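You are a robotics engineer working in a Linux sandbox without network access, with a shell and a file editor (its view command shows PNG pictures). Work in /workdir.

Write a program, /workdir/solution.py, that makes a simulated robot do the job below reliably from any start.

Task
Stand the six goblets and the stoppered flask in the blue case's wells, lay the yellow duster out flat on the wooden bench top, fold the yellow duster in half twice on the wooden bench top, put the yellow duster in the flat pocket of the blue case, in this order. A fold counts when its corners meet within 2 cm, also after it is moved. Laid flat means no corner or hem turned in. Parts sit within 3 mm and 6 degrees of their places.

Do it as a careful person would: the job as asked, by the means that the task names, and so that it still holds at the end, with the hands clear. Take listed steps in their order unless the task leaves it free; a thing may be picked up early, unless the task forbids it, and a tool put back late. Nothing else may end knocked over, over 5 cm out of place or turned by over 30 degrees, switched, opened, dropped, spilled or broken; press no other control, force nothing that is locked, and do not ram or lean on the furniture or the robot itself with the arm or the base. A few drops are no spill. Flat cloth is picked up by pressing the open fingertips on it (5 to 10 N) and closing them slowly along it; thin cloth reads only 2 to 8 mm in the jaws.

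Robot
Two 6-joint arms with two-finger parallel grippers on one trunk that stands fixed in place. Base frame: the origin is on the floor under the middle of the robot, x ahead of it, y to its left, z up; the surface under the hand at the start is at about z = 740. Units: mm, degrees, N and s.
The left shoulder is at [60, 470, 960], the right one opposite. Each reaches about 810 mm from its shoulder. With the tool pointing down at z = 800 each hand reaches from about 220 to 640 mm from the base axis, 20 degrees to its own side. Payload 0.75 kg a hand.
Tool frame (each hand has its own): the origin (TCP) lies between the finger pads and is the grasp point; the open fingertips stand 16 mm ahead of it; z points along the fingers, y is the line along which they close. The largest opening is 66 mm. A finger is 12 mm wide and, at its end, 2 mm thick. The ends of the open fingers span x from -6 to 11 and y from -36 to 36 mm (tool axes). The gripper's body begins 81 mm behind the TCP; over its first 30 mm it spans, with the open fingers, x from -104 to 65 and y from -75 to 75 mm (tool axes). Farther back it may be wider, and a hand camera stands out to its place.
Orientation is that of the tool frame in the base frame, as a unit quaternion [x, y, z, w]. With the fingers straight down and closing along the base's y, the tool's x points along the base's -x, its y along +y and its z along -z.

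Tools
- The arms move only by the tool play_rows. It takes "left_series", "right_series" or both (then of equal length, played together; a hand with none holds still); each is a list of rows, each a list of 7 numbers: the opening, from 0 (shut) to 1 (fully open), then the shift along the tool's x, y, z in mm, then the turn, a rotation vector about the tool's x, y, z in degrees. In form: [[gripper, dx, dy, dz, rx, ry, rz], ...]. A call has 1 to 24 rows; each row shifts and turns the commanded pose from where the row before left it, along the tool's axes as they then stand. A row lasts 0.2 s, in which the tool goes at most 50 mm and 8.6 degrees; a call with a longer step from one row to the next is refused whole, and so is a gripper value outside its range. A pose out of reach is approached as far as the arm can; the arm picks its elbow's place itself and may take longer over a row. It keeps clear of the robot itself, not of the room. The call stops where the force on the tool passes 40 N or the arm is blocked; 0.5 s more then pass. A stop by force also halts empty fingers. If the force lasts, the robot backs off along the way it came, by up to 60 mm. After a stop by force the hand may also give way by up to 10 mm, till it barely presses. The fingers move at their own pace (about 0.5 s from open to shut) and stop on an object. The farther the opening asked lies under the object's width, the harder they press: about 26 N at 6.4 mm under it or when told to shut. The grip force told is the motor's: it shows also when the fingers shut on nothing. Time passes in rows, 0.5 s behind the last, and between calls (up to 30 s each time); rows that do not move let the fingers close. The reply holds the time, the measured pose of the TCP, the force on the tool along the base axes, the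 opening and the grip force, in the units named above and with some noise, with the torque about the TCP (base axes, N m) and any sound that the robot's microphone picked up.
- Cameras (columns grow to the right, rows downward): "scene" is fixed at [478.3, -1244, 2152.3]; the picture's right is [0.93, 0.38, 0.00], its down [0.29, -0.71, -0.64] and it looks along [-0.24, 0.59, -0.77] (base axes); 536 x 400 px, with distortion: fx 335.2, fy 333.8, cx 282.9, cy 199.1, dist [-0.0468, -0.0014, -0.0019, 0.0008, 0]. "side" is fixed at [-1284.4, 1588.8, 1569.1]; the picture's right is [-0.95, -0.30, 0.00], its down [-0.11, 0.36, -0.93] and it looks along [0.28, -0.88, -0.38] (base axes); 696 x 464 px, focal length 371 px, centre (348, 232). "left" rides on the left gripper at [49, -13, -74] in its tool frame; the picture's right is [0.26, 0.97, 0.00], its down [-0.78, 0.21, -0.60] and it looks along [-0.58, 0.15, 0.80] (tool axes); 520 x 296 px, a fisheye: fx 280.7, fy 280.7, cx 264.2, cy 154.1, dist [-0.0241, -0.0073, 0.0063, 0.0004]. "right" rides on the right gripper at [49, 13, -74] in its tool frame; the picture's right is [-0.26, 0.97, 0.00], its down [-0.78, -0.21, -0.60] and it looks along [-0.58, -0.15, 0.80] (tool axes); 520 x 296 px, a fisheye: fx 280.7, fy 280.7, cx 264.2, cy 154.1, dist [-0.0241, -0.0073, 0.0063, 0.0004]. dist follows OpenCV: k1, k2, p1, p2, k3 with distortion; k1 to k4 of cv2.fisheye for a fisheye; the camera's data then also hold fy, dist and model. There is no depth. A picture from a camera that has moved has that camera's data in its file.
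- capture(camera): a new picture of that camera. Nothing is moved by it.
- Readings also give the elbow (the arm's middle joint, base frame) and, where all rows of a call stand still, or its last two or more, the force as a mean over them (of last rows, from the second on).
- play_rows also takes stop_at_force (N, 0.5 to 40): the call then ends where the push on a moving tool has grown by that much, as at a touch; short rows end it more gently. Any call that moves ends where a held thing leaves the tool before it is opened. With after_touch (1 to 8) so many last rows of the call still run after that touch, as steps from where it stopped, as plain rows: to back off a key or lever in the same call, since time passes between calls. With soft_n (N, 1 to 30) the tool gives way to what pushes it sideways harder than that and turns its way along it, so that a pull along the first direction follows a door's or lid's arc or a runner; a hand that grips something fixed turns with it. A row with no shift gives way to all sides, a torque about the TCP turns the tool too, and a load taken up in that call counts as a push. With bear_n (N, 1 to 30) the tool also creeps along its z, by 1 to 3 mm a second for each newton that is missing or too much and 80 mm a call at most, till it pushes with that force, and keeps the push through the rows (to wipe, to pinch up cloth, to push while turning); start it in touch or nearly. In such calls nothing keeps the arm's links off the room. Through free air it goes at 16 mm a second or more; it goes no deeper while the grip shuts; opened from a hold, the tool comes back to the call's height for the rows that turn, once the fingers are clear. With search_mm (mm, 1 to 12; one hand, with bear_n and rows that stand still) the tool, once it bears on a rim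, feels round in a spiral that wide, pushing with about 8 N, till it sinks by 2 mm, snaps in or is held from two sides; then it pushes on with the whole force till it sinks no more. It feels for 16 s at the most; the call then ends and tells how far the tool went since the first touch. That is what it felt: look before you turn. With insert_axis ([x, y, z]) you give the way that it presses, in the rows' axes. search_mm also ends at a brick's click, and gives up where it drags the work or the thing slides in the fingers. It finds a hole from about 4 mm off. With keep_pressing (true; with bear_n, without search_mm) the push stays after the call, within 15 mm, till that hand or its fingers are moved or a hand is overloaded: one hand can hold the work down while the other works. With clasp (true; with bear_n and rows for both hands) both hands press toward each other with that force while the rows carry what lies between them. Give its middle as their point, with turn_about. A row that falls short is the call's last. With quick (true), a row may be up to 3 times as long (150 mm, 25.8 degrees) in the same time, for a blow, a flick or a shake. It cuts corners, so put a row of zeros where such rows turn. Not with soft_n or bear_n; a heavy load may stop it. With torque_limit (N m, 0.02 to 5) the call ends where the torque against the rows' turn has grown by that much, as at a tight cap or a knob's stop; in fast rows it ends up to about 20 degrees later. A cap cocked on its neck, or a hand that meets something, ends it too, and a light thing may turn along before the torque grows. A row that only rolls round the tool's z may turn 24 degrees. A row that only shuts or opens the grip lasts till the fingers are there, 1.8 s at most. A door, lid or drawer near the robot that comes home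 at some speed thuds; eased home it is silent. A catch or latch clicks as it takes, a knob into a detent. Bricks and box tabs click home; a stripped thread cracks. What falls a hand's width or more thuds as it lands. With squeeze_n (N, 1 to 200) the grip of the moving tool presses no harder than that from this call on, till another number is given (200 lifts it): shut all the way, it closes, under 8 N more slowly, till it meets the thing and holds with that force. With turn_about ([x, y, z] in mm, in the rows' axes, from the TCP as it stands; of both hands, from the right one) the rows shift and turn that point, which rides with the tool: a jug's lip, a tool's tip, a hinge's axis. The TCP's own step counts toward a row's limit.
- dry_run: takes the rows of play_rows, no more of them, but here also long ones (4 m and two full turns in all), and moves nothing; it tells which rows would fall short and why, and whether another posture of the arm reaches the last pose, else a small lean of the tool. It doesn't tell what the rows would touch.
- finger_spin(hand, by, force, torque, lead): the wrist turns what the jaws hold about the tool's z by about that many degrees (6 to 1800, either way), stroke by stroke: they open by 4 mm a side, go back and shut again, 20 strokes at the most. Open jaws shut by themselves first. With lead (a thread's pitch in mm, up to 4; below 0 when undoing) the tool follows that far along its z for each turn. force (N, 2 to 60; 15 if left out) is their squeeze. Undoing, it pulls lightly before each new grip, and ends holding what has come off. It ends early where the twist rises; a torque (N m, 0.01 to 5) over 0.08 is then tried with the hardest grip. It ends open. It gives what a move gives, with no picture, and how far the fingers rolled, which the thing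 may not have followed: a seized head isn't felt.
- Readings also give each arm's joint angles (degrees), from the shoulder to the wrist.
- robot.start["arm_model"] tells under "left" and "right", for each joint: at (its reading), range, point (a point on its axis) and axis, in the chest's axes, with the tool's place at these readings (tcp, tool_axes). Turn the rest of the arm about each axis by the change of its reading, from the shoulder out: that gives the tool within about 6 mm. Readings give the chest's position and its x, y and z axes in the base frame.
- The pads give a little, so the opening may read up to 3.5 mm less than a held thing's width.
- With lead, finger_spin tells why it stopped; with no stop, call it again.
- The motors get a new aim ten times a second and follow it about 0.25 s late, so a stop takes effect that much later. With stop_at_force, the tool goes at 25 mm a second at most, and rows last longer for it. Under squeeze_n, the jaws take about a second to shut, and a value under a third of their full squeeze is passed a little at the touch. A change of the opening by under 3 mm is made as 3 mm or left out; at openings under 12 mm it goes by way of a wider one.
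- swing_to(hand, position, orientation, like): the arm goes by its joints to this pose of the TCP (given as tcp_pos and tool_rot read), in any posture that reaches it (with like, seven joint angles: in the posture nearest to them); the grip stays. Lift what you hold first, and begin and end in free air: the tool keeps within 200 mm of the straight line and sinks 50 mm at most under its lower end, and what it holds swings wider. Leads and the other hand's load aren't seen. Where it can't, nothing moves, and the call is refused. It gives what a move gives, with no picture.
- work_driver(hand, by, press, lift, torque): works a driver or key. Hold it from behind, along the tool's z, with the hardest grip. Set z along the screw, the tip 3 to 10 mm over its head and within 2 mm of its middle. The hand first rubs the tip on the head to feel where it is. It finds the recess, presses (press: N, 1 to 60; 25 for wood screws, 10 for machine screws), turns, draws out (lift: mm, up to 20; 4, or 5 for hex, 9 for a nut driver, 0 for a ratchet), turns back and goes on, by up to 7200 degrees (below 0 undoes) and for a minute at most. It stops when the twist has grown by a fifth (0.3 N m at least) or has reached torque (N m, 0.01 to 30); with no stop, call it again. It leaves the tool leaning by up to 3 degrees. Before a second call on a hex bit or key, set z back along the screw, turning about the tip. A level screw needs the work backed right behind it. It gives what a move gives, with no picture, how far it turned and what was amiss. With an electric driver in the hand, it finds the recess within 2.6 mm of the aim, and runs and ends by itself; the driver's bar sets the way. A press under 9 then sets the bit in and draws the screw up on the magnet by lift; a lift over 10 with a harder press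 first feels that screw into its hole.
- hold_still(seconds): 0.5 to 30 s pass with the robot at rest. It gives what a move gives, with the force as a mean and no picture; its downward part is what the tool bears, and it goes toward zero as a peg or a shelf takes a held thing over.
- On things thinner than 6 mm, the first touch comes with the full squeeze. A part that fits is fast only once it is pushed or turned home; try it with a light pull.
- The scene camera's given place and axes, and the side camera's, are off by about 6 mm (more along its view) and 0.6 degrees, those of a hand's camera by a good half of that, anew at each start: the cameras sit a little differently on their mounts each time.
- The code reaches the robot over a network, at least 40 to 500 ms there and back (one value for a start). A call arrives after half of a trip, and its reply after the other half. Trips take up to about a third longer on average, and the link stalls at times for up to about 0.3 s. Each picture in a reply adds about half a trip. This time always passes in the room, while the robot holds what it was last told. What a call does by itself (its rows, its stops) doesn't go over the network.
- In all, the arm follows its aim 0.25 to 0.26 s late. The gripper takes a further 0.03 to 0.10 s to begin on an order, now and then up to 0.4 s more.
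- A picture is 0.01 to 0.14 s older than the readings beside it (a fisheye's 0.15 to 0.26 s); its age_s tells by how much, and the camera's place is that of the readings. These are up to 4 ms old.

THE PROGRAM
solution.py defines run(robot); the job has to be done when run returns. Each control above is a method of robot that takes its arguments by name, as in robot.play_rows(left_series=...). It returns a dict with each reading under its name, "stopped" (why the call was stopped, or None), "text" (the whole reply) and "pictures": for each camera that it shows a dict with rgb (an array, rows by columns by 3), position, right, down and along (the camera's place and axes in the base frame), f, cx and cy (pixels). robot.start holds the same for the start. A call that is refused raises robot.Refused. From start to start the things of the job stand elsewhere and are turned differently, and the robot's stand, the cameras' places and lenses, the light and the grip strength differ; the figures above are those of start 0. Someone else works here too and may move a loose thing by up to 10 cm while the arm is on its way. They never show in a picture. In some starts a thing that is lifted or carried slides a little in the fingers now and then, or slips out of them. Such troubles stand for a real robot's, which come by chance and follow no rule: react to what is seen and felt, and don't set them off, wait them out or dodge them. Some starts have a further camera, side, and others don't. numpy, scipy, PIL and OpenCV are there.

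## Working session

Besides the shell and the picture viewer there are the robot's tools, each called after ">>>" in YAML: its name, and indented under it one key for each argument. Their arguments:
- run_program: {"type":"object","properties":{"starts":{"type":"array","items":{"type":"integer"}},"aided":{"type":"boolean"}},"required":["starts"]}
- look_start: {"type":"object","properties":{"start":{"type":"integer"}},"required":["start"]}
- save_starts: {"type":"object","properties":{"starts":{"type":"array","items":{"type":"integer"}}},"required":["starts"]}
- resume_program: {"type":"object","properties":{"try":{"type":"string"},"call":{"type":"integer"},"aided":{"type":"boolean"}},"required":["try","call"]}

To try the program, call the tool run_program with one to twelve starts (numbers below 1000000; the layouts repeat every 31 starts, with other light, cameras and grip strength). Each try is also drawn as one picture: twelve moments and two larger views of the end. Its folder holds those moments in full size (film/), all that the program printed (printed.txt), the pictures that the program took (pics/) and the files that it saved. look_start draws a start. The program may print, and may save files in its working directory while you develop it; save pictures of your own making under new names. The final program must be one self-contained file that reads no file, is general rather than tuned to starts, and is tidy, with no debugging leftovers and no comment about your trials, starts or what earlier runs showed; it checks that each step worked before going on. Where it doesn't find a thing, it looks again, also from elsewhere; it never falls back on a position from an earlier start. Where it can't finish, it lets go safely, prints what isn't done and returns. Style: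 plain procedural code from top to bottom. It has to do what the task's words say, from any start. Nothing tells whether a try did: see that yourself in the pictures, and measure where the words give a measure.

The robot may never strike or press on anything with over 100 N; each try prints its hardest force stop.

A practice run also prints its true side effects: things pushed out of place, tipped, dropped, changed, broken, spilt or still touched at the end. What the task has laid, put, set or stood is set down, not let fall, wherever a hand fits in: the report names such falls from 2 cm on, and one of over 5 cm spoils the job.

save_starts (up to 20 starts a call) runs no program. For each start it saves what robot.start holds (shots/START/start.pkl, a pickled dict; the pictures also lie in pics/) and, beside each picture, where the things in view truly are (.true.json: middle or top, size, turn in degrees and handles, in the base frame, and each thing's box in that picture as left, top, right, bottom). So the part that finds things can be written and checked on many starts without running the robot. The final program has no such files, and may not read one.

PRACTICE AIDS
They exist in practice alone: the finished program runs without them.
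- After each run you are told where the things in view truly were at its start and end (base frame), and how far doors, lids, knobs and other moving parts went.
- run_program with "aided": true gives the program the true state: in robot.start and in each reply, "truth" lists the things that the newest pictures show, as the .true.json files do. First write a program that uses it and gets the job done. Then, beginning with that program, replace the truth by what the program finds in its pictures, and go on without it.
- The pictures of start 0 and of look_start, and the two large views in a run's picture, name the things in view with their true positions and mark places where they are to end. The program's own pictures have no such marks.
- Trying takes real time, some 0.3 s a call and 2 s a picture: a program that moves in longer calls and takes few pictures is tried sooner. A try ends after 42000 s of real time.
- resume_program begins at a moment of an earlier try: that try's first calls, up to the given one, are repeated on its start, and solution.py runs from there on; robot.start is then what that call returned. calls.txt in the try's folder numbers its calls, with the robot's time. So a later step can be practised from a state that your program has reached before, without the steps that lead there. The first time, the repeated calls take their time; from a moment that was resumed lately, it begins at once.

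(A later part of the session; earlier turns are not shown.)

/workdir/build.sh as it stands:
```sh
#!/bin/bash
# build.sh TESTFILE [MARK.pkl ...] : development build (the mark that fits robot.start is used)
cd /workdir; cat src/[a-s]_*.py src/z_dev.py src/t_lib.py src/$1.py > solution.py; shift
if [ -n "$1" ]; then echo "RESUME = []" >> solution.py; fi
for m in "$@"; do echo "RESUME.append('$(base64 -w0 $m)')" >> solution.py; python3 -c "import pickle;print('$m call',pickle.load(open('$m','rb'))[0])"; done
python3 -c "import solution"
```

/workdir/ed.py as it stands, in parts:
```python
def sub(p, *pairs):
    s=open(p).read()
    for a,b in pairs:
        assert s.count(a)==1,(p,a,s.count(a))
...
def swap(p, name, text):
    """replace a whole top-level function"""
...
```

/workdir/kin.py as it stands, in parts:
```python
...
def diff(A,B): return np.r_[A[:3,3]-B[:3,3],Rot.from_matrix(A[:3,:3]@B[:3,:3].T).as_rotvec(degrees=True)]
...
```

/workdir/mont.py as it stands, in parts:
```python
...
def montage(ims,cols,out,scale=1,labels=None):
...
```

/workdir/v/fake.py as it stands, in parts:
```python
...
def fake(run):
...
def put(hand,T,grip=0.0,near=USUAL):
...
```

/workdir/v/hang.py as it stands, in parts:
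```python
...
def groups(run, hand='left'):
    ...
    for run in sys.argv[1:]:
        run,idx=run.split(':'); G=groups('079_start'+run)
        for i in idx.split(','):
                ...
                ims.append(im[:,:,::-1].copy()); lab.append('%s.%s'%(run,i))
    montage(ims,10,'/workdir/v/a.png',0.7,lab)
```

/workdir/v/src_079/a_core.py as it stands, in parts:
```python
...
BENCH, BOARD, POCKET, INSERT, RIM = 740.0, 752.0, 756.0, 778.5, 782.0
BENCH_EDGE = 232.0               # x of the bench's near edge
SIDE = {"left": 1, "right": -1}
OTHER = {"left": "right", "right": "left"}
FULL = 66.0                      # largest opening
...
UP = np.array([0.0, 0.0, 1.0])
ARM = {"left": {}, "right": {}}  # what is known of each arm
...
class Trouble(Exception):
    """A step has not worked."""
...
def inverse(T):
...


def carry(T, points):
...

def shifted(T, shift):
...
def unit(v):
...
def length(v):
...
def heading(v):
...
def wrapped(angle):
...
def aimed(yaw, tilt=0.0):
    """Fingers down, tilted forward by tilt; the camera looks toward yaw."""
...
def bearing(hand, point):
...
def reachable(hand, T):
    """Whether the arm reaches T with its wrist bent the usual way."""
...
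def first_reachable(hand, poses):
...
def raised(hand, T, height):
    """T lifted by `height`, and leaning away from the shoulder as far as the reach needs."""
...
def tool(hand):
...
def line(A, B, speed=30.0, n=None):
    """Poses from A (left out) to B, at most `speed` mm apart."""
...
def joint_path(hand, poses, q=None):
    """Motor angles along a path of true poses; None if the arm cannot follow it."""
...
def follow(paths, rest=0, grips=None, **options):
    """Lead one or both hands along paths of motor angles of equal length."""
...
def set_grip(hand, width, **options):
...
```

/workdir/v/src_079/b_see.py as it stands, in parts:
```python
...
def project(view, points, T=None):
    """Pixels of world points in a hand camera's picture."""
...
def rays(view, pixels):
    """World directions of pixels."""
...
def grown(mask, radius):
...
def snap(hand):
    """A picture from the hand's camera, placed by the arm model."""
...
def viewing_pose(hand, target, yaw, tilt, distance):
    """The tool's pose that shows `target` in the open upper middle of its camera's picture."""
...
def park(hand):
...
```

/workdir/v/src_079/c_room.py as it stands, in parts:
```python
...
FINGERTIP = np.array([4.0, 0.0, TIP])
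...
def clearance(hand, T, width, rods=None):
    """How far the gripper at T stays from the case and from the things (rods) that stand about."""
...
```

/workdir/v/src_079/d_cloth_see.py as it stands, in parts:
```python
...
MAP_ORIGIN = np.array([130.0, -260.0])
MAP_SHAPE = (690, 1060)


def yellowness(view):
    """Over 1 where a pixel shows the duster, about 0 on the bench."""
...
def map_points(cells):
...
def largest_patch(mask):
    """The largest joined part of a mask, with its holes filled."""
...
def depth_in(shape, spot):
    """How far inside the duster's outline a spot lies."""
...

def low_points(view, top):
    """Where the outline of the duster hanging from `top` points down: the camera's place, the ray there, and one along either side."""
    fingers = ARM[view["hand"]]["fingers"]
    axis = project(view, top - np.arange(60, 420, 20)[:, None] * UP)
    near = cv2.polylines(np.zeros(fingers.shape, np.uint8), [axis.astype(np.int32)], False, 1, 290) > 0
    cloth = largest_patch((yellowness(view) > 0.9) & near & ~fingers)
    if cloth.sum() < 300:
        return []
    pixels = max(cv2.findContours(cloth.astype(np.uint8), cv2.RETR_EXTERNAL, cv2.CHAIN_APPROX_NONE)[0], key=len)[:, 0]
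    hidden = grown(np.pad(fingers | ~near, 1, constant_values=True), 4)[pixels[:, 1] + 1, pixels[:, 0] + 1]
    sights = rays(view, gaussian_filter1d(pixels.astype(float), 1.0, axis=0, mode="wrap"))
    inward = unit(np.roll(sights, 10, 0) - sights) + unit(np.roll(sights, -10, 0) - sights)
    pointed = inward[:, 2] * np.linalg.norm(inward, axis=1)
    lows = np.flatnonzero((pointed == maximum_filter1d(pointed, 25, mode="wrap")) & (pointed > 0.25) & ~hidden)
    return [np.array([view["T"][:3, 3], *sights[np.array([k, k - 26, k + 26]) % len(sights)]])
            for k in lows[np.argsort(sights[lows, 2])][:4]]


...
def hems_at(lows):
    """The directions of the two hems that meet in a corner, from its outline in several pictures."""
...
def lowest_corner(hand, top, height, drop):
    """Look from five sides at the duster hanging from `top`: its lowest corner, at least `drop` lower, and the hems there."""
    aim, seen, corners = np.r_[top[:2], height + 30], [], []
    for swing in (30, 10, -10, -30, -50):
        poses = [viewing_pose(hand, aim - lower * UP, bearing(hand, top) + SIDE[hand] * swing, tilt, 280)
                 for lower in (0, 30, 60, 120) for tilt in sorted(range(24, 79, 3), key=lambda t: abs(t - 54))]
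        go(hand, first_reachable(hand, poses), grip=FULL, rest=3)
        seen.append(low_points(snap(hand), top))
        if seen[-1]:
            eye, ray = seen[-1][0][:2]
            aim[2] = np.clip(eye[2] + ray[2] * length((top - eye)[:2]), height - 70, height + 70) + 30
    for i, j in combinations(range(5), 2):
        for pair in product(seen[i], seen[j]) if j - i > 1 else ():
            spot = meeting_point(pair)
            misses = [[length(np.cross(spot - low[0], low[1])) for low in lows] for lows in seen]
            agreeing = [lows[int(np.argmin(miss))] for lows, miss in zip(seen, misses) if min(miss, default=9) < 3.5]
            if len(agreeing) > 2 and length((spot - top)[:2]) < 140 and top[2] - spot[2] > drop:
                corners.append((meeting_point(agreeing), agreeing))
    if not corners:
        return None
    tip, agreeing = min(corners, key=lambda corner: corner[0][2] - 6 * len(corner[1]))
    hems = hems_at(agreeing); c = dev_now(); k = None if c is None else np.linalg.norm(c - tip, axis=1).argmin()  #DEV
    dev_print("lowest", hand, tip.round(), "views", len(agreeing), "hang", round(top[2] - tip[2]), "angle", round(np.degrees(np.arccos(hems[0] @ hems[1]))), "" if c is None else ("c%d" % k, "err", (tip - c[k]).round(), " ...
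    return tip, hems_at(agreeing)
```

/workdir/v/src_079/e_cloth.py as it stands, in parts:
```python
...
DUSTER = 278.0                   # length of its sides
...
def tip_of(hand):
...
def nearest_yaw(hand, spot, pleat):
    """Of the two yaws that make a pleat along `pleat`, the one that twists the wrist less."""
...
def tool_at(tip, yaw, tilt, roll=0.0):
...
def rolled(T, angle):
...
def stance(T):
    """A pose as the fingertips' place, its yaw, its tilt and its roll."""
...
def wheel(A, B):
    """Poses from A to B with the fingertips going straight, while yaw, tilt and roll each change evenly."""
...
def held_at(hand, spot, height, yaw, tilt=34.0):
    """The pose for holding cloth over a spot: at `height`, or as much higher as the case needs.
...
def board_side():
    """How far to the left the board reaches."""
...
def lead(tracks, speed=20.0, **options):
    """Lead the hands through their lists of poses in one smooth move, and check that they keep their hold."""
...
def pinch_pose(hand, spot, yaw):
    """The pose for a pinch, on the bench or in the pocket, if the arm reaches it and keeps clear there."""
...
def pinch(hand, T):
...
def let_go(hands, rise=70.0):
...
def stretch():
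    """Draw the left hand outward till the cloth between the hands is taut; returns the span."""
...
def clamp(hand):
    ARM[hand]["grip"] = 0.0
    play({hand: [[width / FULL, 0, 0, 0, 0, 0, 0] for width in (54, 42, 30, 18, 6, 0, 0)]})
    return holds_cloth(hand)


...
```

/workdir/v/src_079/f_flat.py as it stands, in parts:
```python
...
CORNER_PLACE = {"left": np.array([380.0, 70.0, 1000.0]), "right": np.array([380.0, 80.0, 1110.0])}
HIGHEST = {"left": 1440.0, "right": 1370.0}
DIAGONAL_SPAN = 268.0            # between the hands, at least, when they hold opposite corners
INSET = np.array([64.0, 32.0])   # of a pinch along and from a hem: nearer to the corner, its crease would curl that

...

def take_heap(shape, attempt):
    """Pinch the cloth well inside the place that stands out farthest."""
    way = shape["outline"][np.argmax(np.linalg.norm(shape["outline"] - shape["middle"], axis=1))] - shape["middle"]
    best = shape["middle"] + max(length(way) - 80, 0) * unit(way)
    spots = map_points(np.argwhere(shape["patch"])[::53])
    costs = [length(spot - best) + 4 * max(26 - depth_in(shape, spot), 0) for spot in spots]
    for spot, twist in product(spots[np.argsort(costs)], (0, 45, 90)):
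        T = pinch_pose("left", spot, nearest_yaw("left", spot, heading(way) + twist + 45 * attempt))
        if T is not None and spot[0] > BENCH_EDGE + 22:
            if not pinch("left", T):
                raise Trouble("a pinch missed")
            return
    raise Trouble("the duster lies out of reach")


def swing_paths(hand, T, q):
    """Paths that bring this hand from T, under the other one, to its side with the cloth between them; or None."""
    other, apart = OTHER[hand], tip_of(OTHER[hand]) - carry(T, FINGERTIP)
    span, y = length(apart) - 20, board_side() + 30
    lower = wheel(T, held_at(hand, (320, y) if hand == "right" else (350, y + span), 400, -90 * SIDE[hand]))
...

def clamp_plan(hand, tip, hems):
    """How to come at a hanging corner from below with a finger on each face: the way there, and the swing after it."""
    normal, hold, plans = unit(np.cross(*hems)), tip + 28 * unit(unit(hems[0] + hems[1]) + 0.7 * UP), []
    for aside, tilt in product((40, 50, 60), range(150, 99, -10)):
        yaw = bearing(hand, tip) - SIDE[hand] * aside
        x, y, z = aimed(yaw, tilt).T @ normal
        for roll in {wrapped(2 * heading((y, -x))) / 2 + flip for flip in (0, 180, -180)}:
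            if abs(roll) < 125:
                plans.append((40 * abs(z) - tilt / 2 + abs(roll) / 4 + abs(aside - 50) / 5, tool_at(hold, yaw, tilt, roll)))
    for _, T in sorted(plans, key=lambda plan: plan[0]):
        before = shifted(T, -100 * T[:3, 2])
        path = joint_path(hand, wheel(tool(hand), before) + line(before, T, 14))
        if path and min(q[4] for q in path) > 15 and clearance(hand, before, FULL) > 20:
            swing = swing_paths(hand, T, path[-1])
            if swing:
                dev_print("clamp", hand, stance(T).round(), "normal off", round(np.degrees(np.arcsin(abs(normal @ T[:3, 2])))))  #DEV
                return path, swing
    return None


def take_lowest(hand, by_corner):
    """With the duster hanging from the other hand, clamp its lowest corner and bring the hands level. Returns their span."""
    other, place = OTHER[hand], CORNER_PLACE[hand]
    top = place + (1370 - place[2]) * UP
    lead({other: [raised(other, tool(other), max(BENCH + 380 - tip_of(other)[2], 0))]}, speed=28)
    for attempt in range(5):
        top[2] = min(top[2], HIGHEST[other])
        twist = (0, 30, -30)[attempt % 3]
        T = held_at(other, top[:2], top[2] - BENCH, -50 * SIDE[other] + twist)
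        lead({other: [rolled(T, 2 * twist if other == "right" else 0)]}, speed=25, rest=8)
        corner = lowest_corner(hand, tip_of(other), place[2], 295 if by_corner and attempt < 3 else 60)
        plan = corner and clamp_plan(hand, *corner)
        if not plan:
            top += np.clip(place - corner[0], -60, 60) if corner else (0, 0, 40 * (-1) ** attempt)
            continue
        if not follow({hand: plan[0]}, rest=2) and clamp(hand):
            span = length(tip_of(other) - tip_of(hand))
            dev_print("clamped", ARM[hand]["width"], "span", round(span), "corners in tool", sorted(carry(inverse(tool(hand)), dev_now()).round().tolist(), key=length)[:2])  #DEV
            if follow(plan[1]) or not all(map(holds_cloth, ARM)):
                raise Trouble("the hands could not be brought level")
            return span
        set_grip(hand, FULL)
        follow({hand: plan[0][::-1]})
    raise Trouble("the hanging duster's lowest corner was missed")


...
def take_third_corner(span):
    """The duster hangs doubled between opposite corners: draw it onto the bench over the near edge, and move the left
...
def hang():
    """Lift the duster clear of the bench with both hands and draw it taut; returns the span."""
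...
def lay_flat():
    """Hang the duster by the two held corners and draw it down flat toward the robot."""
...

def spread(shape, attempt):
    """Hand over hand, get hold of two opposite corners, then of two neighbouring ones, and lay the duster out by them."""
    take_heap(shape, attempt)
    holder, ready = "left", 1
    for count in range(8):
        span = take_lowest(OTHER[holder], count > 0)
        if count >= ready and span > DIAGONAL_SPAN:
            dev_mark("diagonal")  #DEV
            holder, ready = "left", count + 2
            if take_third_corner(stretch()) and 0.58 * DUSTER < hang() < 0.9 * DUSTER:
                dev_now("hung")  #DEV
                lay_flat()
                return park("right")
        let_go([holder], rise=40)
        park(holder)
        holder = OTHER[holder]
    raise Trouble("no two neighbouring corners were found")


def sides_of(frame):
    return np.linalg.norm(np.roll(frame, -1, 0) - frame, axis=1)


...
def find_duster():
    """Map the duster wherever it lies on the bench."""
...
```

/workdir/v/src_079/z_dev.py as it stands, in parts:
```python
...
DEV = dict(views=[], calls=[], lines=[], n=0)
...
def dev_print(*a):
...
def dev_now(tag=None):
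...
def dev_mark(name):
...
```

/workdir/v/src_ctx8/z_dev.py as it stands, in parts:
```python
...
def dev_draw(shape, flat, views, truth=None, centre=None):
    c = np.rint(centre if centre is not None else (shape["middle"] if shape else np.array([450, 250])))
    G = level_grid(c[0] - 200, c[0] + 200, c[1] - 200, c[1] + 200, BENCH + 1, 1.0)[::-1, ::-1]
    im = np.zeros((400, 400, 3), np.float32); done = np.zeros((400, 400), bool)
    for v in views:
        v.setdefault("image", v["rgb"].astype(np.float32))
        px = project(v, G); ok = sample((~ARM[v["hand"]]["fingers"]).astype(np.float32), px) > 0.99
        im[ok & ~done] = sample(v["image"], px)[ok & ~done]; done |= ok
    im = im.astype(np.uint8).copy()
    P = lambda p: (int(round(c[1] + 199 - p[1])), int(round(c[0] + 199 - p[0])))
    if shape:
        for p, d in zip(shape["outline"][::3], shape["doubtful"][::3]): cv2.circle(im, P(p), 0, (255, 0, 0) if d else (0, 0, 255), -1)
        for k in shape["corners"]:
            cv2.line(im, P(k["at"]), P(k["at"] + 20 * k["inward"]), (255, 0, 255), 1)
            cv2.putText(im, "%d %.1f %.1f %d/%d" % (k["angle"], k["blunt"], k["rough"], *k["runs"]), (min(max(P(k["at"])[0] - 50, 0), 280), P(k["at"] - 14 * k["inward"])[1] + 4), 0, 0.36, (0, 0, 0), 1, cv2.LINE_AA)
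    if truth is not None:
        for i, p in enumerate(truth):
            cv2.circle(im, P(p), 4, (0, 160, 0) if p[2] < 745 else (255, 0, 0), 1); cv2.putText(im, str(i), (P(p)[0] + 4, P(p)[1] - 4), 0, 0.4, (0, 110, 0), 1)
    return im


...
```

```bash
cd /workdir && python3 - <<'E'
from ed import *
p='src/d_cloth_see.py'
swap(p,'low_points','''
def hanging_outline(view, top):
    """The outline of the duster hanging from `top`: the camera's place, a ray for each point, and which of them are hidden."""
    fingers = ARM[view["hand"]]["fingers"]
    axis = project(view, top - np.arange(60, 420, 20)[:, None] * UP)
    near = cv2.polylines(np.zeros(fingers.shape, np.uint8), [axis.astype(np.int32)], False, 1, 290) > 0
    cloth = largest_patch((yellowness(view) > 0.9) & near & ~fingers)
    if cloth.sum() < 300:
        return None
    pixels = max(cv2.findContours(cloth.astype(np.uint8), cv2.RETR_EXTERNAL, cv2.CHAIN_APPROX_NONE)[0], key=len)[:, 0]
    hidden = grown(np.pad(fingers | ~near, 1, constant_values=True), 4)[pixels[:, 1] + 1, pixels[:, 0] + 1]
    return view["T"][:3, 3], rays(view, gaussian_filter1d(pixels.astype(float), 1.0, axis=0, mode="wrap")), hidden


def low_points(eye, sights, hidden):
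    """Where such an outline points down: the camera's place, the ray there, and one along either side."""
    inward = unit(np.roll(sights, 10, 0) - sights) + unit(np.roll(sights, -10, 0) - sights)
    pointed = inward[:, 2] * np.linalg.norm(inward, axis=1)
    lows = np.flatnonzero((pointed == maximum_filter1d(pointed, 25, mode="wrap")) & (pointed > 0.25) & ~hidden)
    return [np.array([eye, *sights[np.array([k, k - 26, k + 26]) % len(sights)]]) for k in lows[np.argsort(sights[lows, 2])][:4]]
''')
sub(p,('''    """Look from five sides at the duster hanging from `top`: its lowest corner, at least `drop` lower, and the hems there."""
    aim, seen, corners = np.r_[top[:2], height + 30], [], []''','''    """Look from five sides at the duster hanging from `top`: its lowest corner, at least `drop` lower, the hems there
    and its outlines."""
    aim, outlines, seen, corners = np.r_[top[:2], height + 30], [], [], []'''),
('''        seen.append(low_points(snap(hand), top))
''','''        outlines.append(hanging_outline(snap(hand), top))
        seen.append(low_points(*outlines[-1]) if outlines[-1] else [])
'''),
('''    return tip, hems_at(agreeing)
''','''    return tip, hems_at(agreeing), [outline for outline in outlines if outline]


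def upright(sights, eye, tip):
    """Where rays meet the upright plane through `tip` that faces the eye: how far to the right of it, and above."""
    ahead = unit((tip - eye) * [1, 1, 0])
    points = eye - tip + sights * ((tip - eye) @ ahead / (sights @ ahead))[..., None]
    return points @ np.cross(ahead, UP), points[..., 2]


def widths_of(eye, sights, hidden, tip):
    """Where an outline ends to the left and right at each level over the tip; nan where that does not show."""
    (u, z), ends = upright(sights, eye, tip), np.full((2, len(LEVELS)), np.nan)
    for column, level in enumerate(LEVELS):
        at = np.flatnonzero((np.abs(z - level) < 1.2) & (np.abs(u) < 40 + level))
        if len(at):
            at = at[np.argsort(u[at])[[0, -1]]]
            ends[:, column] = np.where(hidden[at], np.nan, u[at])
    return ends


def cone_hems(shapes, tip, axis):
    """The hems of a duster that hangs as a cone. A shape is a shift of the tip, and the heading of each piece of hem."""
    fan = np.sign(HEM) * (np.pi / 4 - np.arctan(1 - np.abs(HEM) / DUSTER))
    trail = np.cumsum(np.diff(fan, prepend=fan[0]) * np.exp(1j * shapes[..., 3:]), -1)
    trail -= trail[..., len(HEM) // 2, None]
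    sides = unit(np.stack([trail.real, trail.imag, 0 * trail.real], -1) - unit(axis))
    return tip + axis + 12 * shapes[..., None, :3] + np.hypot(DUSTER, DUSTER - np.abs(HEM))[:, None] * sides


def fit_cone(outlines, tip, top):
    """The courses of the hems beside the lowest corner that fit the outlines best, for a duster held by a corner."""
    axis, widths = DUSTER * np.sqrt(2) * unit(top - tip), [widths_of(*outline, tip) for outline in outlines]
    chance, rows = np.random.default_rng(0), np.arange(24)
    shapes = np.radians(15 * rows)[:, None] * np.r_[0, 0, 0, np.ones(len(HEM))]
    for size in np.geomspace(0.5, 0.08, 60):
        noise = size * chance.normal(size=(len(rows), 30, len(HEM) + 4)) * (np.arange(30) > 0)[:, None]
        bends = np.cumsum(gaussian_filter1d(2 * noise[..., 4:] * (chance.random(noise[..., 4:].shape) < 0.15), 1.5), -1)
        bends += 0.4 * noise[..., 3:4] - np.take_along_axis(bends, chance.integers(7, len(HEM) - 7, (len(rows), 30, 1)), -1)
        trials = shapes[:, None] + np.concatenate([0.4 * noise[..., :3], bends], -1)
        hems, costs = cone_hems(trials, tip, axis), 6 * (np.diff(trials[..., 3:]) ** 2).sum(-1) + 6 * (trials[..., :3] ** 2).sum(-1)
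        for (eye, _, _), ends in zip(outlines, widths):
            (u, z), (top_u, top_z) = upright(hems[..., None, :] - eye, eye, tip), upright(tip + axis - eye, eye, tip)
            across, short = u + (top_u - u) * (LEVELS - z) / (top_z - z), 2 * np.maximum(z - LEVELS, 0)
            beyond = np.nan_to_num([ends[0] - (across + short).min(-2), (across - short).max(-2) - ends[1]])
            beyond *= np.where(beyond < 0, np.interp(LEVELS, (60, 90), (1, 0.3)), 1)     # outer turns of the cone may show there
            costs += np.log1p((beyond / 5) ** 2).sum((0, -1))
        shapes, misfits = trials[rows, costs.argmin(1)], costs.min(1)
    dev_print("cone", np.sort(misfits)[:6].round())  #DEV
    return cone_hems(shapes[[k for k in np.argsort(misfits)[:6] if misfits[k] < misfits.min() + 8]], tip, axis)


def backing(point, outlines, tip):
    """In how many of the outlines a point lies."""
    return sum(cdist([upright(point - eye, eye, tip)], np.stack(upright(sights, eye, tip), 1)).min() < 4.5 for eye, sights, _ in outlines)
'''),
('''MAP_SHAPE = (690, 1060)
''','''MAP_SHAPE = (690, 1060)
HEM = np.arange(-140, 141, 10.0)         # places along the two hems that meet in the hanging duster's lowest corner
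LEVELS = np.arange(10, 91, 10.0)         # heights over that corner
'''))

p='src/f_flat.py'
swap(p,'take_heap','''
def take_heap(shape, attempt):
    """Pinch the cloth well inside the place that stands out farthest; after a miss, nearer to its middle."""
    for count in range(4):
        way = shape["outline"][np.argmax(np.linalg.norm(shape["outline"] - shape["middle"], axis=1))] - shape["middle"]
        best = shape["middle"] + max(length(way) - 80 - 20 * count, 0) * unit(way)
        spots = map_points(np.argwhere(shape["patch"])[::53])
        spots = spots[np.argsort([length(spot - best) + 4 * max(26 - depth_in(shape, spot), 0) for spot in spots])]
        poses = (pinch_pose("left", spot, nearest_yaw("left", spot, heading(way) + twist + 45 * attempt + 70 * count))
                 for spot, twist in product(spots[spots[:, 0] > BENCH_EDGE + 22], (0, 45, 90)))
        T = next((T for T in poses if T is not None), None)
        if T is None:
            raise Trouble("the duster lies out of reach")
        if pinch("left", T):
            return
        let_go(["left"])
        shape = find_duster()
    raise Trouble("the pinches missed")
''')
swap(p,'clamp_plan','''
def facing(hand, hold, normal, asides, tilts):
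    """Poses that come at a place of hanging cloth from below with a finger on each face, and how awkward each is."""
    for aside, tilt in product(asides, tilts):
        yaw = bearing(hand, hold) - SIDE[hand] * aside
        x, y, z = aimed(yaw, tilt).T @ normal
        for roll in {wrapped(2 * heading((y, -x))) / 2 + flip for flip in (0, 180, -180)}:
            if abs(roll) < 125:
                yield 40 * abs(z) - tilt / 2 + abs(roll) / 4 + abs(aside - 50) / 5, tool_at(hold, yaw, tilt, roll)


def corner_grips(hand, tip, hems):
    hold = tip + 28 * unit(unit(hems[0] + hems[1]) + 0.7 * UP)
    return [(cost, T, FULL) for cost, T in facing(hand, hold, unit(np.cross(*hems)), (40, 50, 60), range(150, 99, -10))]


def leeway(T, opening, sheet):
    """By how much fingers that come to T miss the cloth, with the part at their tips between them and the rest outside."""
    x, y, z = np.moveaxis(carry(inverse(T), sheet.reshape(-1, 3)).reshape(sheet.shape) - FINGERTIP, -1, 0)
    own = np.abs(HEM - HEM[np.hypot(x, z).min(0).argmin() if np.abs(y).max() < 1 else np.sqrt(x * x + y * y / 4 + z * z).min(0).argmin()]) < 45
    beside = np.maximum(np.maximum(0.44 * z - 6 - x, x - 6 + 0.25 * z), z)
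    room = np.where(own, opening / 2 - np.abs(y), np.abs(y) - opening / 2 - np.clip(2 - 0.38 * z, 2, 27))
    return min(np.maximum(room, beside).min(), 18 - np.hypot(x, z + 10)[:, own].min(), 14)


def hem_grips(hand, tip, outlines, top):
    """Grips on one hem of the hanging duster, a hand's width from its lowest corner."""
    fits, grips = fit_cone(outlines, tip, top), []
    sheets = fits[:, None] + np.arange(0, 61, 12)[:, None, None] * unit(top - fits)[:, None]
    for k in np.flatnonzero((np.abs(HEM) > 65) & (np.abs(HEM) < 115)):
        hem, up = fits[0], unit(top - fits[0, k])
        normal, seen = unit(np.cross(hem[k + 1] - hem[k - 1], up)), min(backing(hem[k], outlines, tip), 3)
        for aside in (-6, 0, 6) if seen > 1 else ():
            poses = facing(hand, hem[k] + 27 * up + aside * normal, normal, (25, 40, 55, 70), range(160, 109, -10))
            for (cost, T), opening in product(poses, (36, 52)):
                room = np.mean([leeway(T, opening, sheet) for sheet in sheets])
                if room > 2:
                    grips.append((cost / 8 - room - 3 * seen + abs(abs(HEM[k]) - 95) / 8, T, opening))
    return grips


def clamp_plan(hand, grips):
    """For the best of these grips that the arm can make: its opening, the way there, and the swing after it."""
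    for _, T, opening in sorted(grips, key=lambda grip: grip[0]):
        before = shifted(T, -100 * T[:3, 2])
        path = reachable(hand, before) and joint_path(hand, wheel(tool(hand), before) + line(before, T, 14))
        if path and min(q[4] for q in path) > 15 and clearance(hand, before, FULL) > 20:
            swing = swing_paths(hand, T, path[-1])
            if swing:
                dev_print("clamp", hand, stance(T).round(), "cost", round(_, 1), "of", round(min(g[0] for g in grips), 1), "opening", opening); DEV["grip"] = T, opening  #DEV
                return opening, path, swing
    return None
''')
sub(p,("""HEM[np.hypot(x, z).min(0).argmin() if np.abs(y).max() < 1 else np.sqrt(x * x + y * y / 4 + z * z).min(0).argmin()]""","""HEM[(x * x + y * y / 4 + z * z).min(0).argmin()]"""))
swap(p,'take_lowest','''
def take_lowest(hand, by_corner, by_hem=False):
    """With the duster hanging from the other hand, clamp its lowest corner or a hem beside it, and bring the hands level.

    Tells whether it hung by a corner, at its full length."""
    other, place = OTHER[hand], CORNER_PLACE[hand]
    top = place + (1370 - place[2]) * UP
    lead({other: [raised(other, tool(other), max(BENCH + 380 - tip_of(other)[2], 0))]}, speed=28)
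    for attempt in range(5):
        top[2] = min(top[2], HIGHEST[other])
        twist = (0, 30, -30)[attempt % 3]
        T = held_at(other, top[:2], top[2] - BENCH, -50 * SIDE[other] + twist)
        lead({other: [rolled(T, 2 * twist if other == "right" else 0)]}, speed=25, rest=8)
        corner = lowest_corner(hand, tip_of(other), place[2], FULL_DROP if by_corner and attempt < 3 else 60)
        if not corner:
            top[2] += 40 * (-1) ** attempt
            continue
        tip, hems, outlines = corner
        by_hem = by_hem and attempt < 3
        plan = clamp_plan(hand, hem_grips(hand, tip, outlines, tip_of(other)) if by_hem else corner_grips(hand, tip, hems))
        if not plan:
            top += np.clip(place - tip, -60, 60)
            continue
        opening, way, swing = plan
        set_grip(hand, opening)
        if not follow({hand: way}, rest=2) and clamp(hand):
            dev_print("clamped", ARM[hand]["width"], "span", round(length(tip_of(other) - tip_of(hand))), "corners in tool", sorted(carry(inverse(tool(hand)), dev_now()).round().tolist(), key=length)[:2])  #DEV
            if follow(swing) or not all(map(holds_cloth, ARM)):
                raise Trouble("the hands could not be brought level")
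            return by_hem
        set_grip(hand, opening)
        follow({hand: way[::-1]})
    raise Trouble("the hanging duster's lowest corner was missed")
''')
sub(p,('''    Tells whether it hung by a corner, at its full length."""''','''    Tells whether the clamp is on a hem."""'''),
('''DIAGONAL_SPAN = 268.0            # between the hands, at least, when they hold opposite corners
''','''FULL_DROP = 275.0                # of the lowest corner under the hand, at least, when that holds the opposite one
'''))
swap(p,'spread','''
def spread(shape, attempt):
    """Hand over hand, get hold of two neighbouring corners, and lay the duster out by them.

    Held by a corner and by a hem beside the opposite one, it hangs doubled with a third corner standing out alone."""
    take_heap(shape, attempt)
    take_lowest("right", False)
    for count in range(6):
        let_go(["left"], rise=40)
        park("left")
        dev_mark("corner")  #DEV
        if take_lowest("left", True, by_hem=count != 2):
            if take_third_corner(stretch()) and 0.58 * DUSTER < hang() < 0.9 * DUSTER:
                dev_now("hung")  #DEV
                lay_flat()
                return park("right")
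        else:
            let_go(["right"], rise=40)
            park("right")
            take_lowest("right", True)
    raise Trouble("no two neighbouring corners were found")
''')
sub('src/e_cloth.py',("for width in (54, 42, 30, 18, 6, 0, 0)]})","for width in (54, 42, 30, 18, 6, 0, 0) if width < ARM[hand][\"width\"]]})"))
E
grep -n -A12 "^def set_grip\|^def follow\|^def park" src/a_core.py src/b_see.py | cut -d- -f3- | head -70; head -30 v/t1.py
```

```text
src/a_core.py:357:def follow(paths, rest=0, grips=None, **options):
    """Lead one or both hands along paths of motor angles of equal length."""
    plans = {hand: commands_for(hand, path) for hand, path in paths.items()}
    series = {hand: [] for hand in paths}
    for k in range(len(next(iter(paths.values())))):
        for hand in paths if grips is not None else ():
            ARM[hand]["grip"] = float(grips[k])
        steps = {hand: rows_between(ARM[hand]["command"], plans[hand][0][k], ARM[hand]["grip"])
                 for hand in paths}
        most = max(len(rows) for rows in steps.values())
        for hand, rows in steps.items():
            series[hand] += rows + still_rows(hand, most - len(rows))
            ARM[hand]["command"] = plans[hand][0][k]

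src/a_core.py:431:def set_grip(hand, width, **options):
    ARM[hand]["grip"] = float(width)
    return play({hand: still_rows(hand, 2)}, **options)

src/b_see.py:254:def follow_case(view, spread):
    """Correct a picture's pose by the case, which may have shifted by about `spread`; returns the edges that fit."""
    C, case = view["T"], WORLD["case"]
    J = np.eye(6)[:, [0, 1, 5]]
    J[:3, 2] = np.radians(np.cross(UP, C[:3, 3] - case[:3, 3]))
    free = np.diag([1, 1, 0.05]) * spread ** 2
    doubt = POSE_NOISE + J @ free @ J.T
    T, _, fits = track_case(view, C, doubt)
    if fits >= 25:
        x, y, yaw = -free @ J.T @ np.linalg.solve(doubt, gap(T, C))
        WORLD["case"] = nudged(case, np.array([x, y, 0, 0, 0, yaw]))
        view["T"] = WORLD["case"] @ inverse(case) @ T
    dev_print("case", view.get("id"), "fits", fits, "moved", gap(WORLD["case"], WORLD["board"])[[0, 1, 5]].round(1), "camera", gap(view["T"], C).round(1)); view["case"] = WORLD["case"]  #DEV

src/b_see.py:286:def park(hand):
    go(hand, pose([300, 430 * SIDE[hand], 1010], aimed(0)))


def recentre(hand):
    """Move the case, and all seen by it, so that this arm's base stands where it is told."""
    arm = ARM[hand]
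    level = np.array([1, 1, 0, 0, 0, 0]) * arm["errors"][:6]
    level[5] = arm["errors"][5] - SIDE[hand] * arm["errors"][6]
    back = inverse(base_error(hand, level))
    WORLD["case"] = back @ WORLD["case"]
    arm["sightings"] = [(q, back @ T, weight) for q, T, weight in arm["sightings"]]
    arm["errors"][[0, 1, 5, 6]] = 0
from prof import *
import solution as S, glob
def setup(r):
    d=load(r)
    for h in ARM: ARM[h].update(d['arm'][h])
    WORLD.clear(); WORLD.update(d['world']); WORLD.setdefault('board',WORLD['case']); WORLD['misses']=[]; return d
def draw(v,things,s=1):
    im=cv2.resize(v['rgb'][:,:,::-1],None,fx=s,fy=s,interpolation=cv2.INTER_CUBIC).copy()
    for t in things:
        _,at,n,g=edges_in_view(v,t['kind'],t['T'])
        for p,k in zip(at,g): cv2.circle(im,tuple(np.rint((p+.5)*s-.5).astype(int)),0 if s<2 else 1,(255,0,0) if k else (255,255,0),-1)
    return im
KIND={'small goblet':'goblet','engraved flask':'flask','flask stopper':'stopper'}
if __name__=="__main__":
  for r in sorted(glob.glob('/workdir/runs/031*')):
    r=r.split('/')[-1]; d=setup(r); V=[v for v in d['views'] if v.get('tag')=='survey']
    DEV['lines'].clear(); t0=time.time()
    th=find_standing(V); dt=time.time()-t0
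    out=[]
    for t in d['extra']:
        if t.get('late') and not t['tilt'] and 'stop' not in t['name']:
            c=[x for x in th if x['kind']==KIND[t['name']] and length((x['T'][:3,3]-t['centre'])[:2])<10]
            out.append("%s %.2f"%((c[0]['T'][:2,3]-t['centre'][:2]).round(1),c[0]['share']) if c else 'MISS')
    print(r,len(th),'%.1fs'%dt,out); print('    rejected',sorted([float(l.split()[-1]) for l in DEV['lines'] if float(l.split()[-1])<=.36])[::-1][:6])
```

```bash
cd /workdir && ./build.sh t_cloth && cat > v/t_hem2.py <<'E'
import sys,time; sys.path.insert(0,'/workdir'); sys.path.insert(0,'/workdir/v')
from fake import *
import hang as H
from mont import montage
ims=[];lab=[]
for run in sys.argv[1:]:
    run,idx=run.split(':'); G=H.groups('079_start'+run); f=fake('079_start'+run)
    for i in (range(len(G)) if idx=='all' else map(int,idx.split(','))):
        g=G[i]; v=g['views'][-1]; put('right',v['tools']['right']); put('left',v['tools']['left'],66.)
        DEV['lines'].clear(); t=time.time(); top=tip_of('right')
        O=[hanging_outline(v,top) for v in g['views']]
        grips=hem_grips('left',g['tip'],O,top); t1=time.time()-t; plan=clamp_plan('left',grips)
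        print(run,i,len(grips),'%.1f %.1f'%(t1,time.time()-t-t1),' '.join(l.split(']',1)[1] for l in DEV['lines']).replace('  ',' '))
        C=fit_cone(O,g['tip'],top)
        for v in g['views'][::2]:
            im,(eye,f_,r)=H.facing(v,g['tip'],1.5); im=im.copy()
            u,z=upright(C[0]-eye,eye,g['tip'])
            for s,a,b in zip(HEM,u,z): cv2.circle(im,(int(1.5*(a+110)),int(1.5*(190-b))),1,(255,0,0) if s<0 else (0,0,255),-1)
            if plan:
                T,w=DEV['grip']
                for sy in (-1,1):
                    u,z=upright(carry(T,[[4,sy*w/2,16],[4,sy*w/2,-50]])-eye,eye,g['tip']); P=np.c_[1.5*(u+110),1.5*(190-z)].astype(int); cv2.line(im,tuple(P[0]),tuple(P[1]),(0,170,0),2)
            ims.append(im[60:,30:-30,::-1].copy()); lab.append('%s.%s'%(run,i))
        im=np.full((255,270,3),255,np.uint8); eye=g['views'][2]['T'][:3,3]; f_=unit((g['tip']-eye)*[1,1,0]); r=np.cross(f_,UP)
        Q=lambda X:np.c_[135+1.3*(X-g['tip'])@r,128-1.3*(X-g['tip'])@f_].astype(np.int32)
        for k in range(len(C))[::-1]: cv2.polylines(im,[Q(C[k])],False,(0,0,0) if k==0 else (170,170,170),1)
        if plan:
            for sy in (-1,1): P=Q(carry(T,[[4,sy*w/2,16],[4,sy*w/2,-30]])); cv2.line(im,tuple(P[0]),tuple(P[1]),(0,170,0),2); cv2.circle(im,tuple(P[0]),4,(0,170,0),-1)
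        cv2.circle(im,(135,128),3,(0,0,255),-1); ims.append(im); lab.append('top')
montage(ims,8,'/workdir/v/a.png',0.7,lab)
E
cd v && python3 t_hem2.py 10:0,2 13:0,2 14:0,3 19:0,3 2:0,2 24:0,4 4:0,2
```

```text
10 0 534 1.8 0.1  cone [22. 23. 23. 23. 23. 23.] clamp left [ 400.  96. 1114. -103. 120.  32.] cost -21.1 of -26.3 opening 52
10 2 506 2.0 0.1  cone [38. 40. 42. 45. 45. 46.] clamp left [ 370. 125. 1144. -88. 120.  -2.] cost -24.4 of -25.2 opening 52
13 0 1125 1.9 0.1  cone [32. 33. 34. 34. 35. 35.] clamp left [ 454.  81. 1133. -115. 130.  18.] cost -27.7 of -31.1 opening 52
13 2 369 1.6 0.1  cone [47. 47. 47. 48. 48. 48.] clamp left [ 380. 118. 1111. -118. 120. -26.] cost -19.2 of -20.9 opening 52
14 0 167 2.2 0.1  cone [37. 38. 39. 39. 39. 40.] clamp left [ 419.  68. 1121. -118. 130. -74.] cost -15.4 of -27.1 opening 52
14 3 499 2.0 0.1  cone [38. 40. 40. 40. 40. 41.] clamp left [ 398. 121. 1125. -101. 130. -60.] cost -24.2 of -28.6 opening 52
19 0 656 2.0 0.1  cone [34. 35. 35. 35. 35. 35.] clamp left [ 395. 106. 1127. -117. 130. -73.] cost -20.8 of -27.8 opening 52
19 3 205 2.1 0.0  cone [56. 57. 58. 58. 58. 59.]
2 0 113 1.8 0.1  cone [31. 32. 32. 32. 33. 33.] clamp left [ 384.  77. 1117. -90. 120. -52.] cost -13.3 of -18.8 opening 52
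2 2 369 1.7 0.1  cone [49. 51. 52. 52. 53. 53.] clamp left [ 398. 108. 1168. -117. 130. -113.] cost -15.3 of -26.1 opening 52
24 0 569 1.9 0.1  cone [53. 54. 55. 55. 55. 55.] clamp left [ 381. 135. 1112. -101. 120.  23.] cost -21.5 of -28.5 opening 52
24 4 419 2.2 0.2  cone [24. 25. 25. 26. 26. 26.] clamp left [ 361. 138. 1128. -73. 110. -113.] cost -12.9 of -27.8 opening 52
4 0 4 2.0 0.0  cone [30. 31. 31. 31. 31. 32.]
4 2 146 1.8 0.1  cone [41. 43. 44. 44. 45. 45.] clamp left [ 412.  94. 1136. -102. 130. -89.] cost -12.7 of -18.1 opening 52
```

View /workdir/v/a.png

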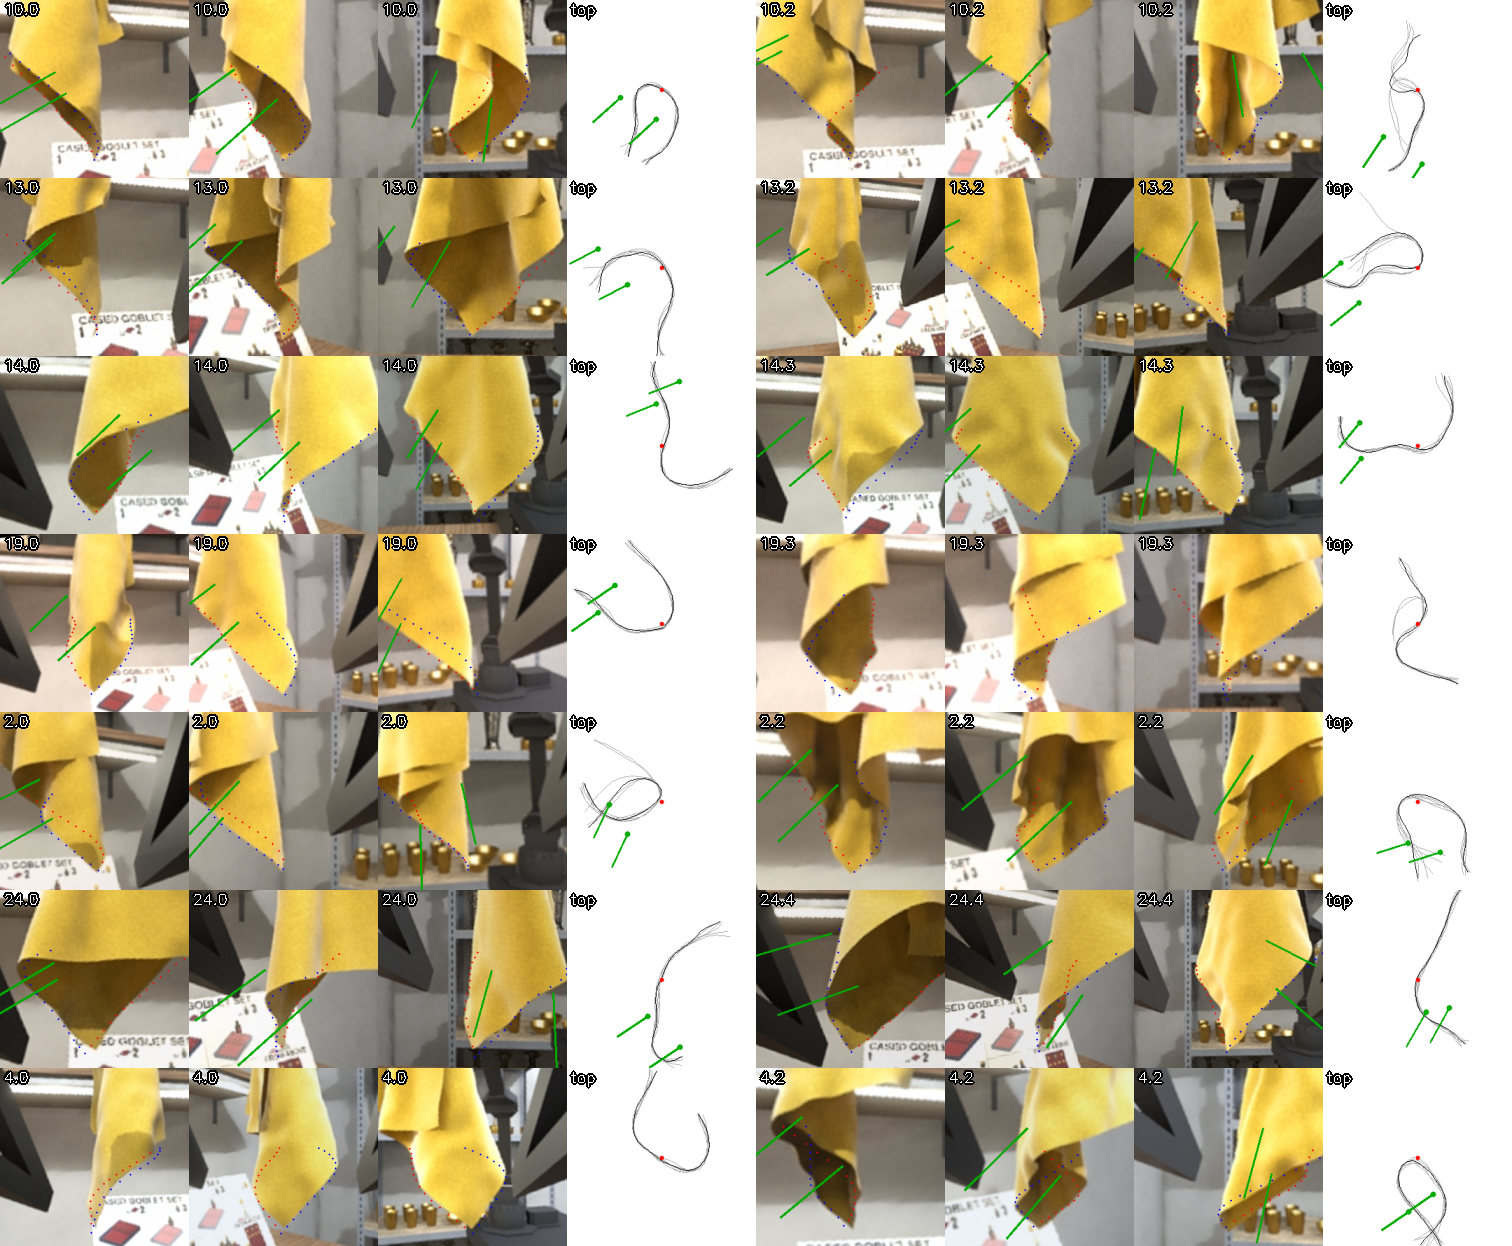

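```bash
cd /workdir/v && cat > t_place.py <<'E'
from fake import *
for run in ('079_start13','079_start2'):
  f=fake(run); print(run,board_side())
  for x,y in ((380,70),(380,10),(380,-40),(380,-80),(430,0),(430,-50),(330,-60)):
    for z in (1370,1410,1440):
        T=held_at('right',np.array([x,y]),z-BENCH,50)
        if T is None: continue
        put('right',T); hold=np.array([x,y,z-325+85.]); tip=hold-85*UP
        views=[any(reachable('left',viewing_pose('left',tip+30*UP-l*UP,bearing('left',hold)+s,t,280)) for l in (0,30) for t in range(45,66,3)) for s in (30,10,-10,-30,-50)]
        put('left',first_reachable('left',[viewing_pose('left',tip+30*UP-l*UP,bearing('left',hold)-50,t,280) for l in (0,30,60,120) for t in sorted(range(24,79,3),key=lambda t:abs(t-54))]),66.)
        best=[]
        for aside in (10,25,40,55,70,90):
            best.append(next((t for t in range(170,109,-10) if clamp_plan('left',[(0,tool_at(hold,bearing('left',hold)-aside,t,0),50)])),0))
        print((x,y,z),'Rtilt',round(stance(T)[4]),'views',sum(views),best)
E
time python3 t_place.py
```

```text
079_start13 -9.878405329713217
(380, 70, 1370) Rtilt 88 views 5 [0, 0, 120, 130, 130, 120]
(380, 10, 1370) Rtilt 78 views 5 [0, 0, 120, 130, 130, 0]
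(380, 10, 1410) Rtilt 88 views 5 [0, 0, 110, 120, 130, 0]
(380, -40, 1370) Rtilt 70 views 5 [0, 0, 110, 120, 130, 0]
(380, -40, 1410) Rtilt 80 views 5 [0, 0, 110, 120, 120, 0]
(380, -40, 1440) Rtilt 88 views 5 [0, 0, 110, 120, 120, 0]
(380, -80, 1370) Rtilt 66 views 5 [0, 0, 110, 120, 0, 0]
(380, -80, 1410) Rtilt 76 views 5 [0, 0, 110, 120, 0, 0]
(380, -80, 1440) Rtilt 82 views 5 [0, 0, 110, 120, 0, 0]
(430, 0, 1370) Rtilt 82 views 5 [0, 0, 110, 120, 130, 0]
(430, -50, 1370) Rtilt 74 views 5 [0, 0, 110, 120, 0, 0]
(430, -50, 1410) Rtilt 84 views 5 [0, 0, 110, 120, 0, 0]
(330, -60, 1370) Rtilt 64 views 5 [0, 0, 110, 120, 130, 0]
(330, -60, 1410) Rtilt 74 views 5 [0, 0, 110, 120, 120, 0]
(330, -60, 1440) Rtilt 80 views 5 [0, 0, 110, 120, 120, 0]
079_start2 88.43880926721991
(380, 70, 1370) Rtilt 88 views 5 [0, 0, 120, 130, 130, 110]
(380, 10, 1370) Rtilt 78 views 5 [0, 0, 110, 130, 130, 0]
(380, 10, 1410) Rtilt 86 views 5 [0, 0, 110, 120, 130, 0]
(380, -40, 1370) Rtilt 70 views 5 [0, 0, 110, 120, 130, 0]
(380, -40, 1410) Rtilt 80 views 5 [0, 0, 110, 120, 120, 0]
(380, -40, 1440) Rtilt 88 views 5 [0, 0, 110, 120, 120, 0]
(380, -80, 1370) Rtilt 66 views 5 [0, 0, 110, 120, 0, 0]
(380, -80, 1410) Rtilt 76 views 5 [0, 0, 110, 120, 0, 0]
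(380, -80, 1440) Rtilt 82 views 5 [0, 0, 110, 120, 0, 0]
(430, 0, 1370) Rtilt 82 views 5 [0, 0, 110, 120, 130, 0]
(430, -50, 1370) Rtilt 74 views 5 [0, 0, 110, 120, 0, 0]
(430, -50, 1410) Rtilt 84 views 5 [0, 0, 110, 120, 0, 0]
(330, -60, 1370) Rtilt 64 views 5 [0, 0, 110, 120, 130, 0]
(330, -60, 1410) Rtilt 74 views 5 [0, 0, 110, 120, 120, 0]
(330, -60, 1440) Rtilt 80 views 5 [0, 0, 110, 120, 120, 0]
real	0m6.213s
user	0m5.623s
sys	0m0.653s
```

```bash
cd /workdir/v && grep -n -B1 -A22 "^def joints_for" ../src/a_core.py | cut -d- -f2- | head -50; grep -n -A14 "^def joint_path" ../src/a_core.py | cut -d- -f2-; cat > t_place.py <<'E'
from fake import *
f=fake('079_start13'); print([ (k,v) for k,v in ARM['left'].items() if 'ran' in k or 'lim' in k])
for x,y,z in ((380,70,1370),(380,-60,1420)):
    put('right',held_at('right',np.array([x,y]),z-BENCH,50)); hold=np.array([x,y,z-325+85.]); tip=hold-85*UP
    put('left',first_reachable('left',[viewing_pose('left',tip+30*UP-l*UP,bearing('left',hold)-50,t,280) for l in (0,30,60,120) for t in sorted(range(24,79,3),key=lambda t:abs(t-54))]),66.)
    print(ARM['left']['q'].round())
    for aside,t in ((55,130),(55,140),(55,150),(40,150),(70,150)):
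        T=tool_at(hold,bearing('left',hold)-aside,t,0); before=shifted(T,-100*T[:3,2])
        path=joint_path('left',wheel(tool('left'),before)+line(before,T,14))
        print(aside,t,reachable('left',before),path and (path[-1].round(),round(min(q[4] for q in path))),bool(path and swing_paths('left',T,path[-1])))
E
python3 t_place.py
```

```text
134:def joints_for(hand, T, near):
    """Joint angles for pose T, elbow up and nearest to `near`; None beyond the arm's length."""
    s = -SIDE[hand]
    w = T[:3, 3] - LINKS[5, 2] * T[:3, 2] - shoulder(hand)
    upper, fore, d = length(LINKS[1]), LINKS[2, 2], length(w)
    if not 60 < d < upper + fore:
        return None
    crank = np.degrees(np.arctan2(LINKS[1, 0], LINKS[1, 2]))
    bend = np.degrees(np.arccos((d * d - upper ** 2 - fore ** 2) / (2 * upper * fore)))
    rise = np.degrees(np.arccos((d * d + upper ** 2 - fore ** 2) / (2 * upper * d)))
    q1 = np.degrees(np.arctan2(np.hypot(w[0], w[1]), w[2])) - rise - crank
    q2 = bend + crank
    M = (turn(2, heading(w)) @ turn(1, q1 + q2)).T @ T[:3, :3]
    pitch = np.degrees(np.arccos(np.clip(M[2, 2], -1, 1)))
    a, c = heading(M[:2, 2]), heading([-M[2, 0], M[2, 1]])
    both = [np.array([s * heading(w), q1, q2, s * wrapped(a + f), p, s * wrapped(c + f)])
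            for f, p in ((0, pitch), (180, -pitch))]
    return min(both, key=lambda q: abs(q[3] - near[3]) + abs(q[4] - near[4]))


def gravity_load(hand, q):
    """Rough torque of the arm's own weight on each joint, N m."""
    T, places, axes = chain(hand, q)
306:def joint_path(hand, poses, q=None):
    """Motor angles along a path of true poses; None if the arm cannot follow it."""
    q, path = ARM[hand]["q"] if q is None else q, []
    for T in poses:
        new = true_joints(hand, T, q)
        if new is None or np.abs(new - q).max() > 60:
            return None
        q = new
        path.append(q)
    return path


def commands_for(hand, path):
    """Commanded poses that lead the joints along a path, each ahead by its friction."""
    arm = ARM[hand]
[]
[ 10.   2.  89.  52.  90. -95.]
55 130 True (array([  34.,   30.,  100.,  129.,  103., -134.]), 89) True
55 140 False None False
55 150 False None False
40 150 False None False
70 150 False None False
[ 26.  23.  51.  52.  93. -75.]
55 130 False (array([  45.,   44.,   64.,  132.,   85., -119.]), 84) True
55 140 False (array([  48.,   48.,   61.,  142.,   90., -122.]), 84) True
55 150 False (array([  50.,   53.,   56.,  151.,   93., -124.]), 83) True
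40 150 False (array([  52.,   48.,   67.,  157.,   91., -141.]), 78) True
70 150 False (array([  50.,   61.,   40.,  149.,   93., -107.]), 88) True
```

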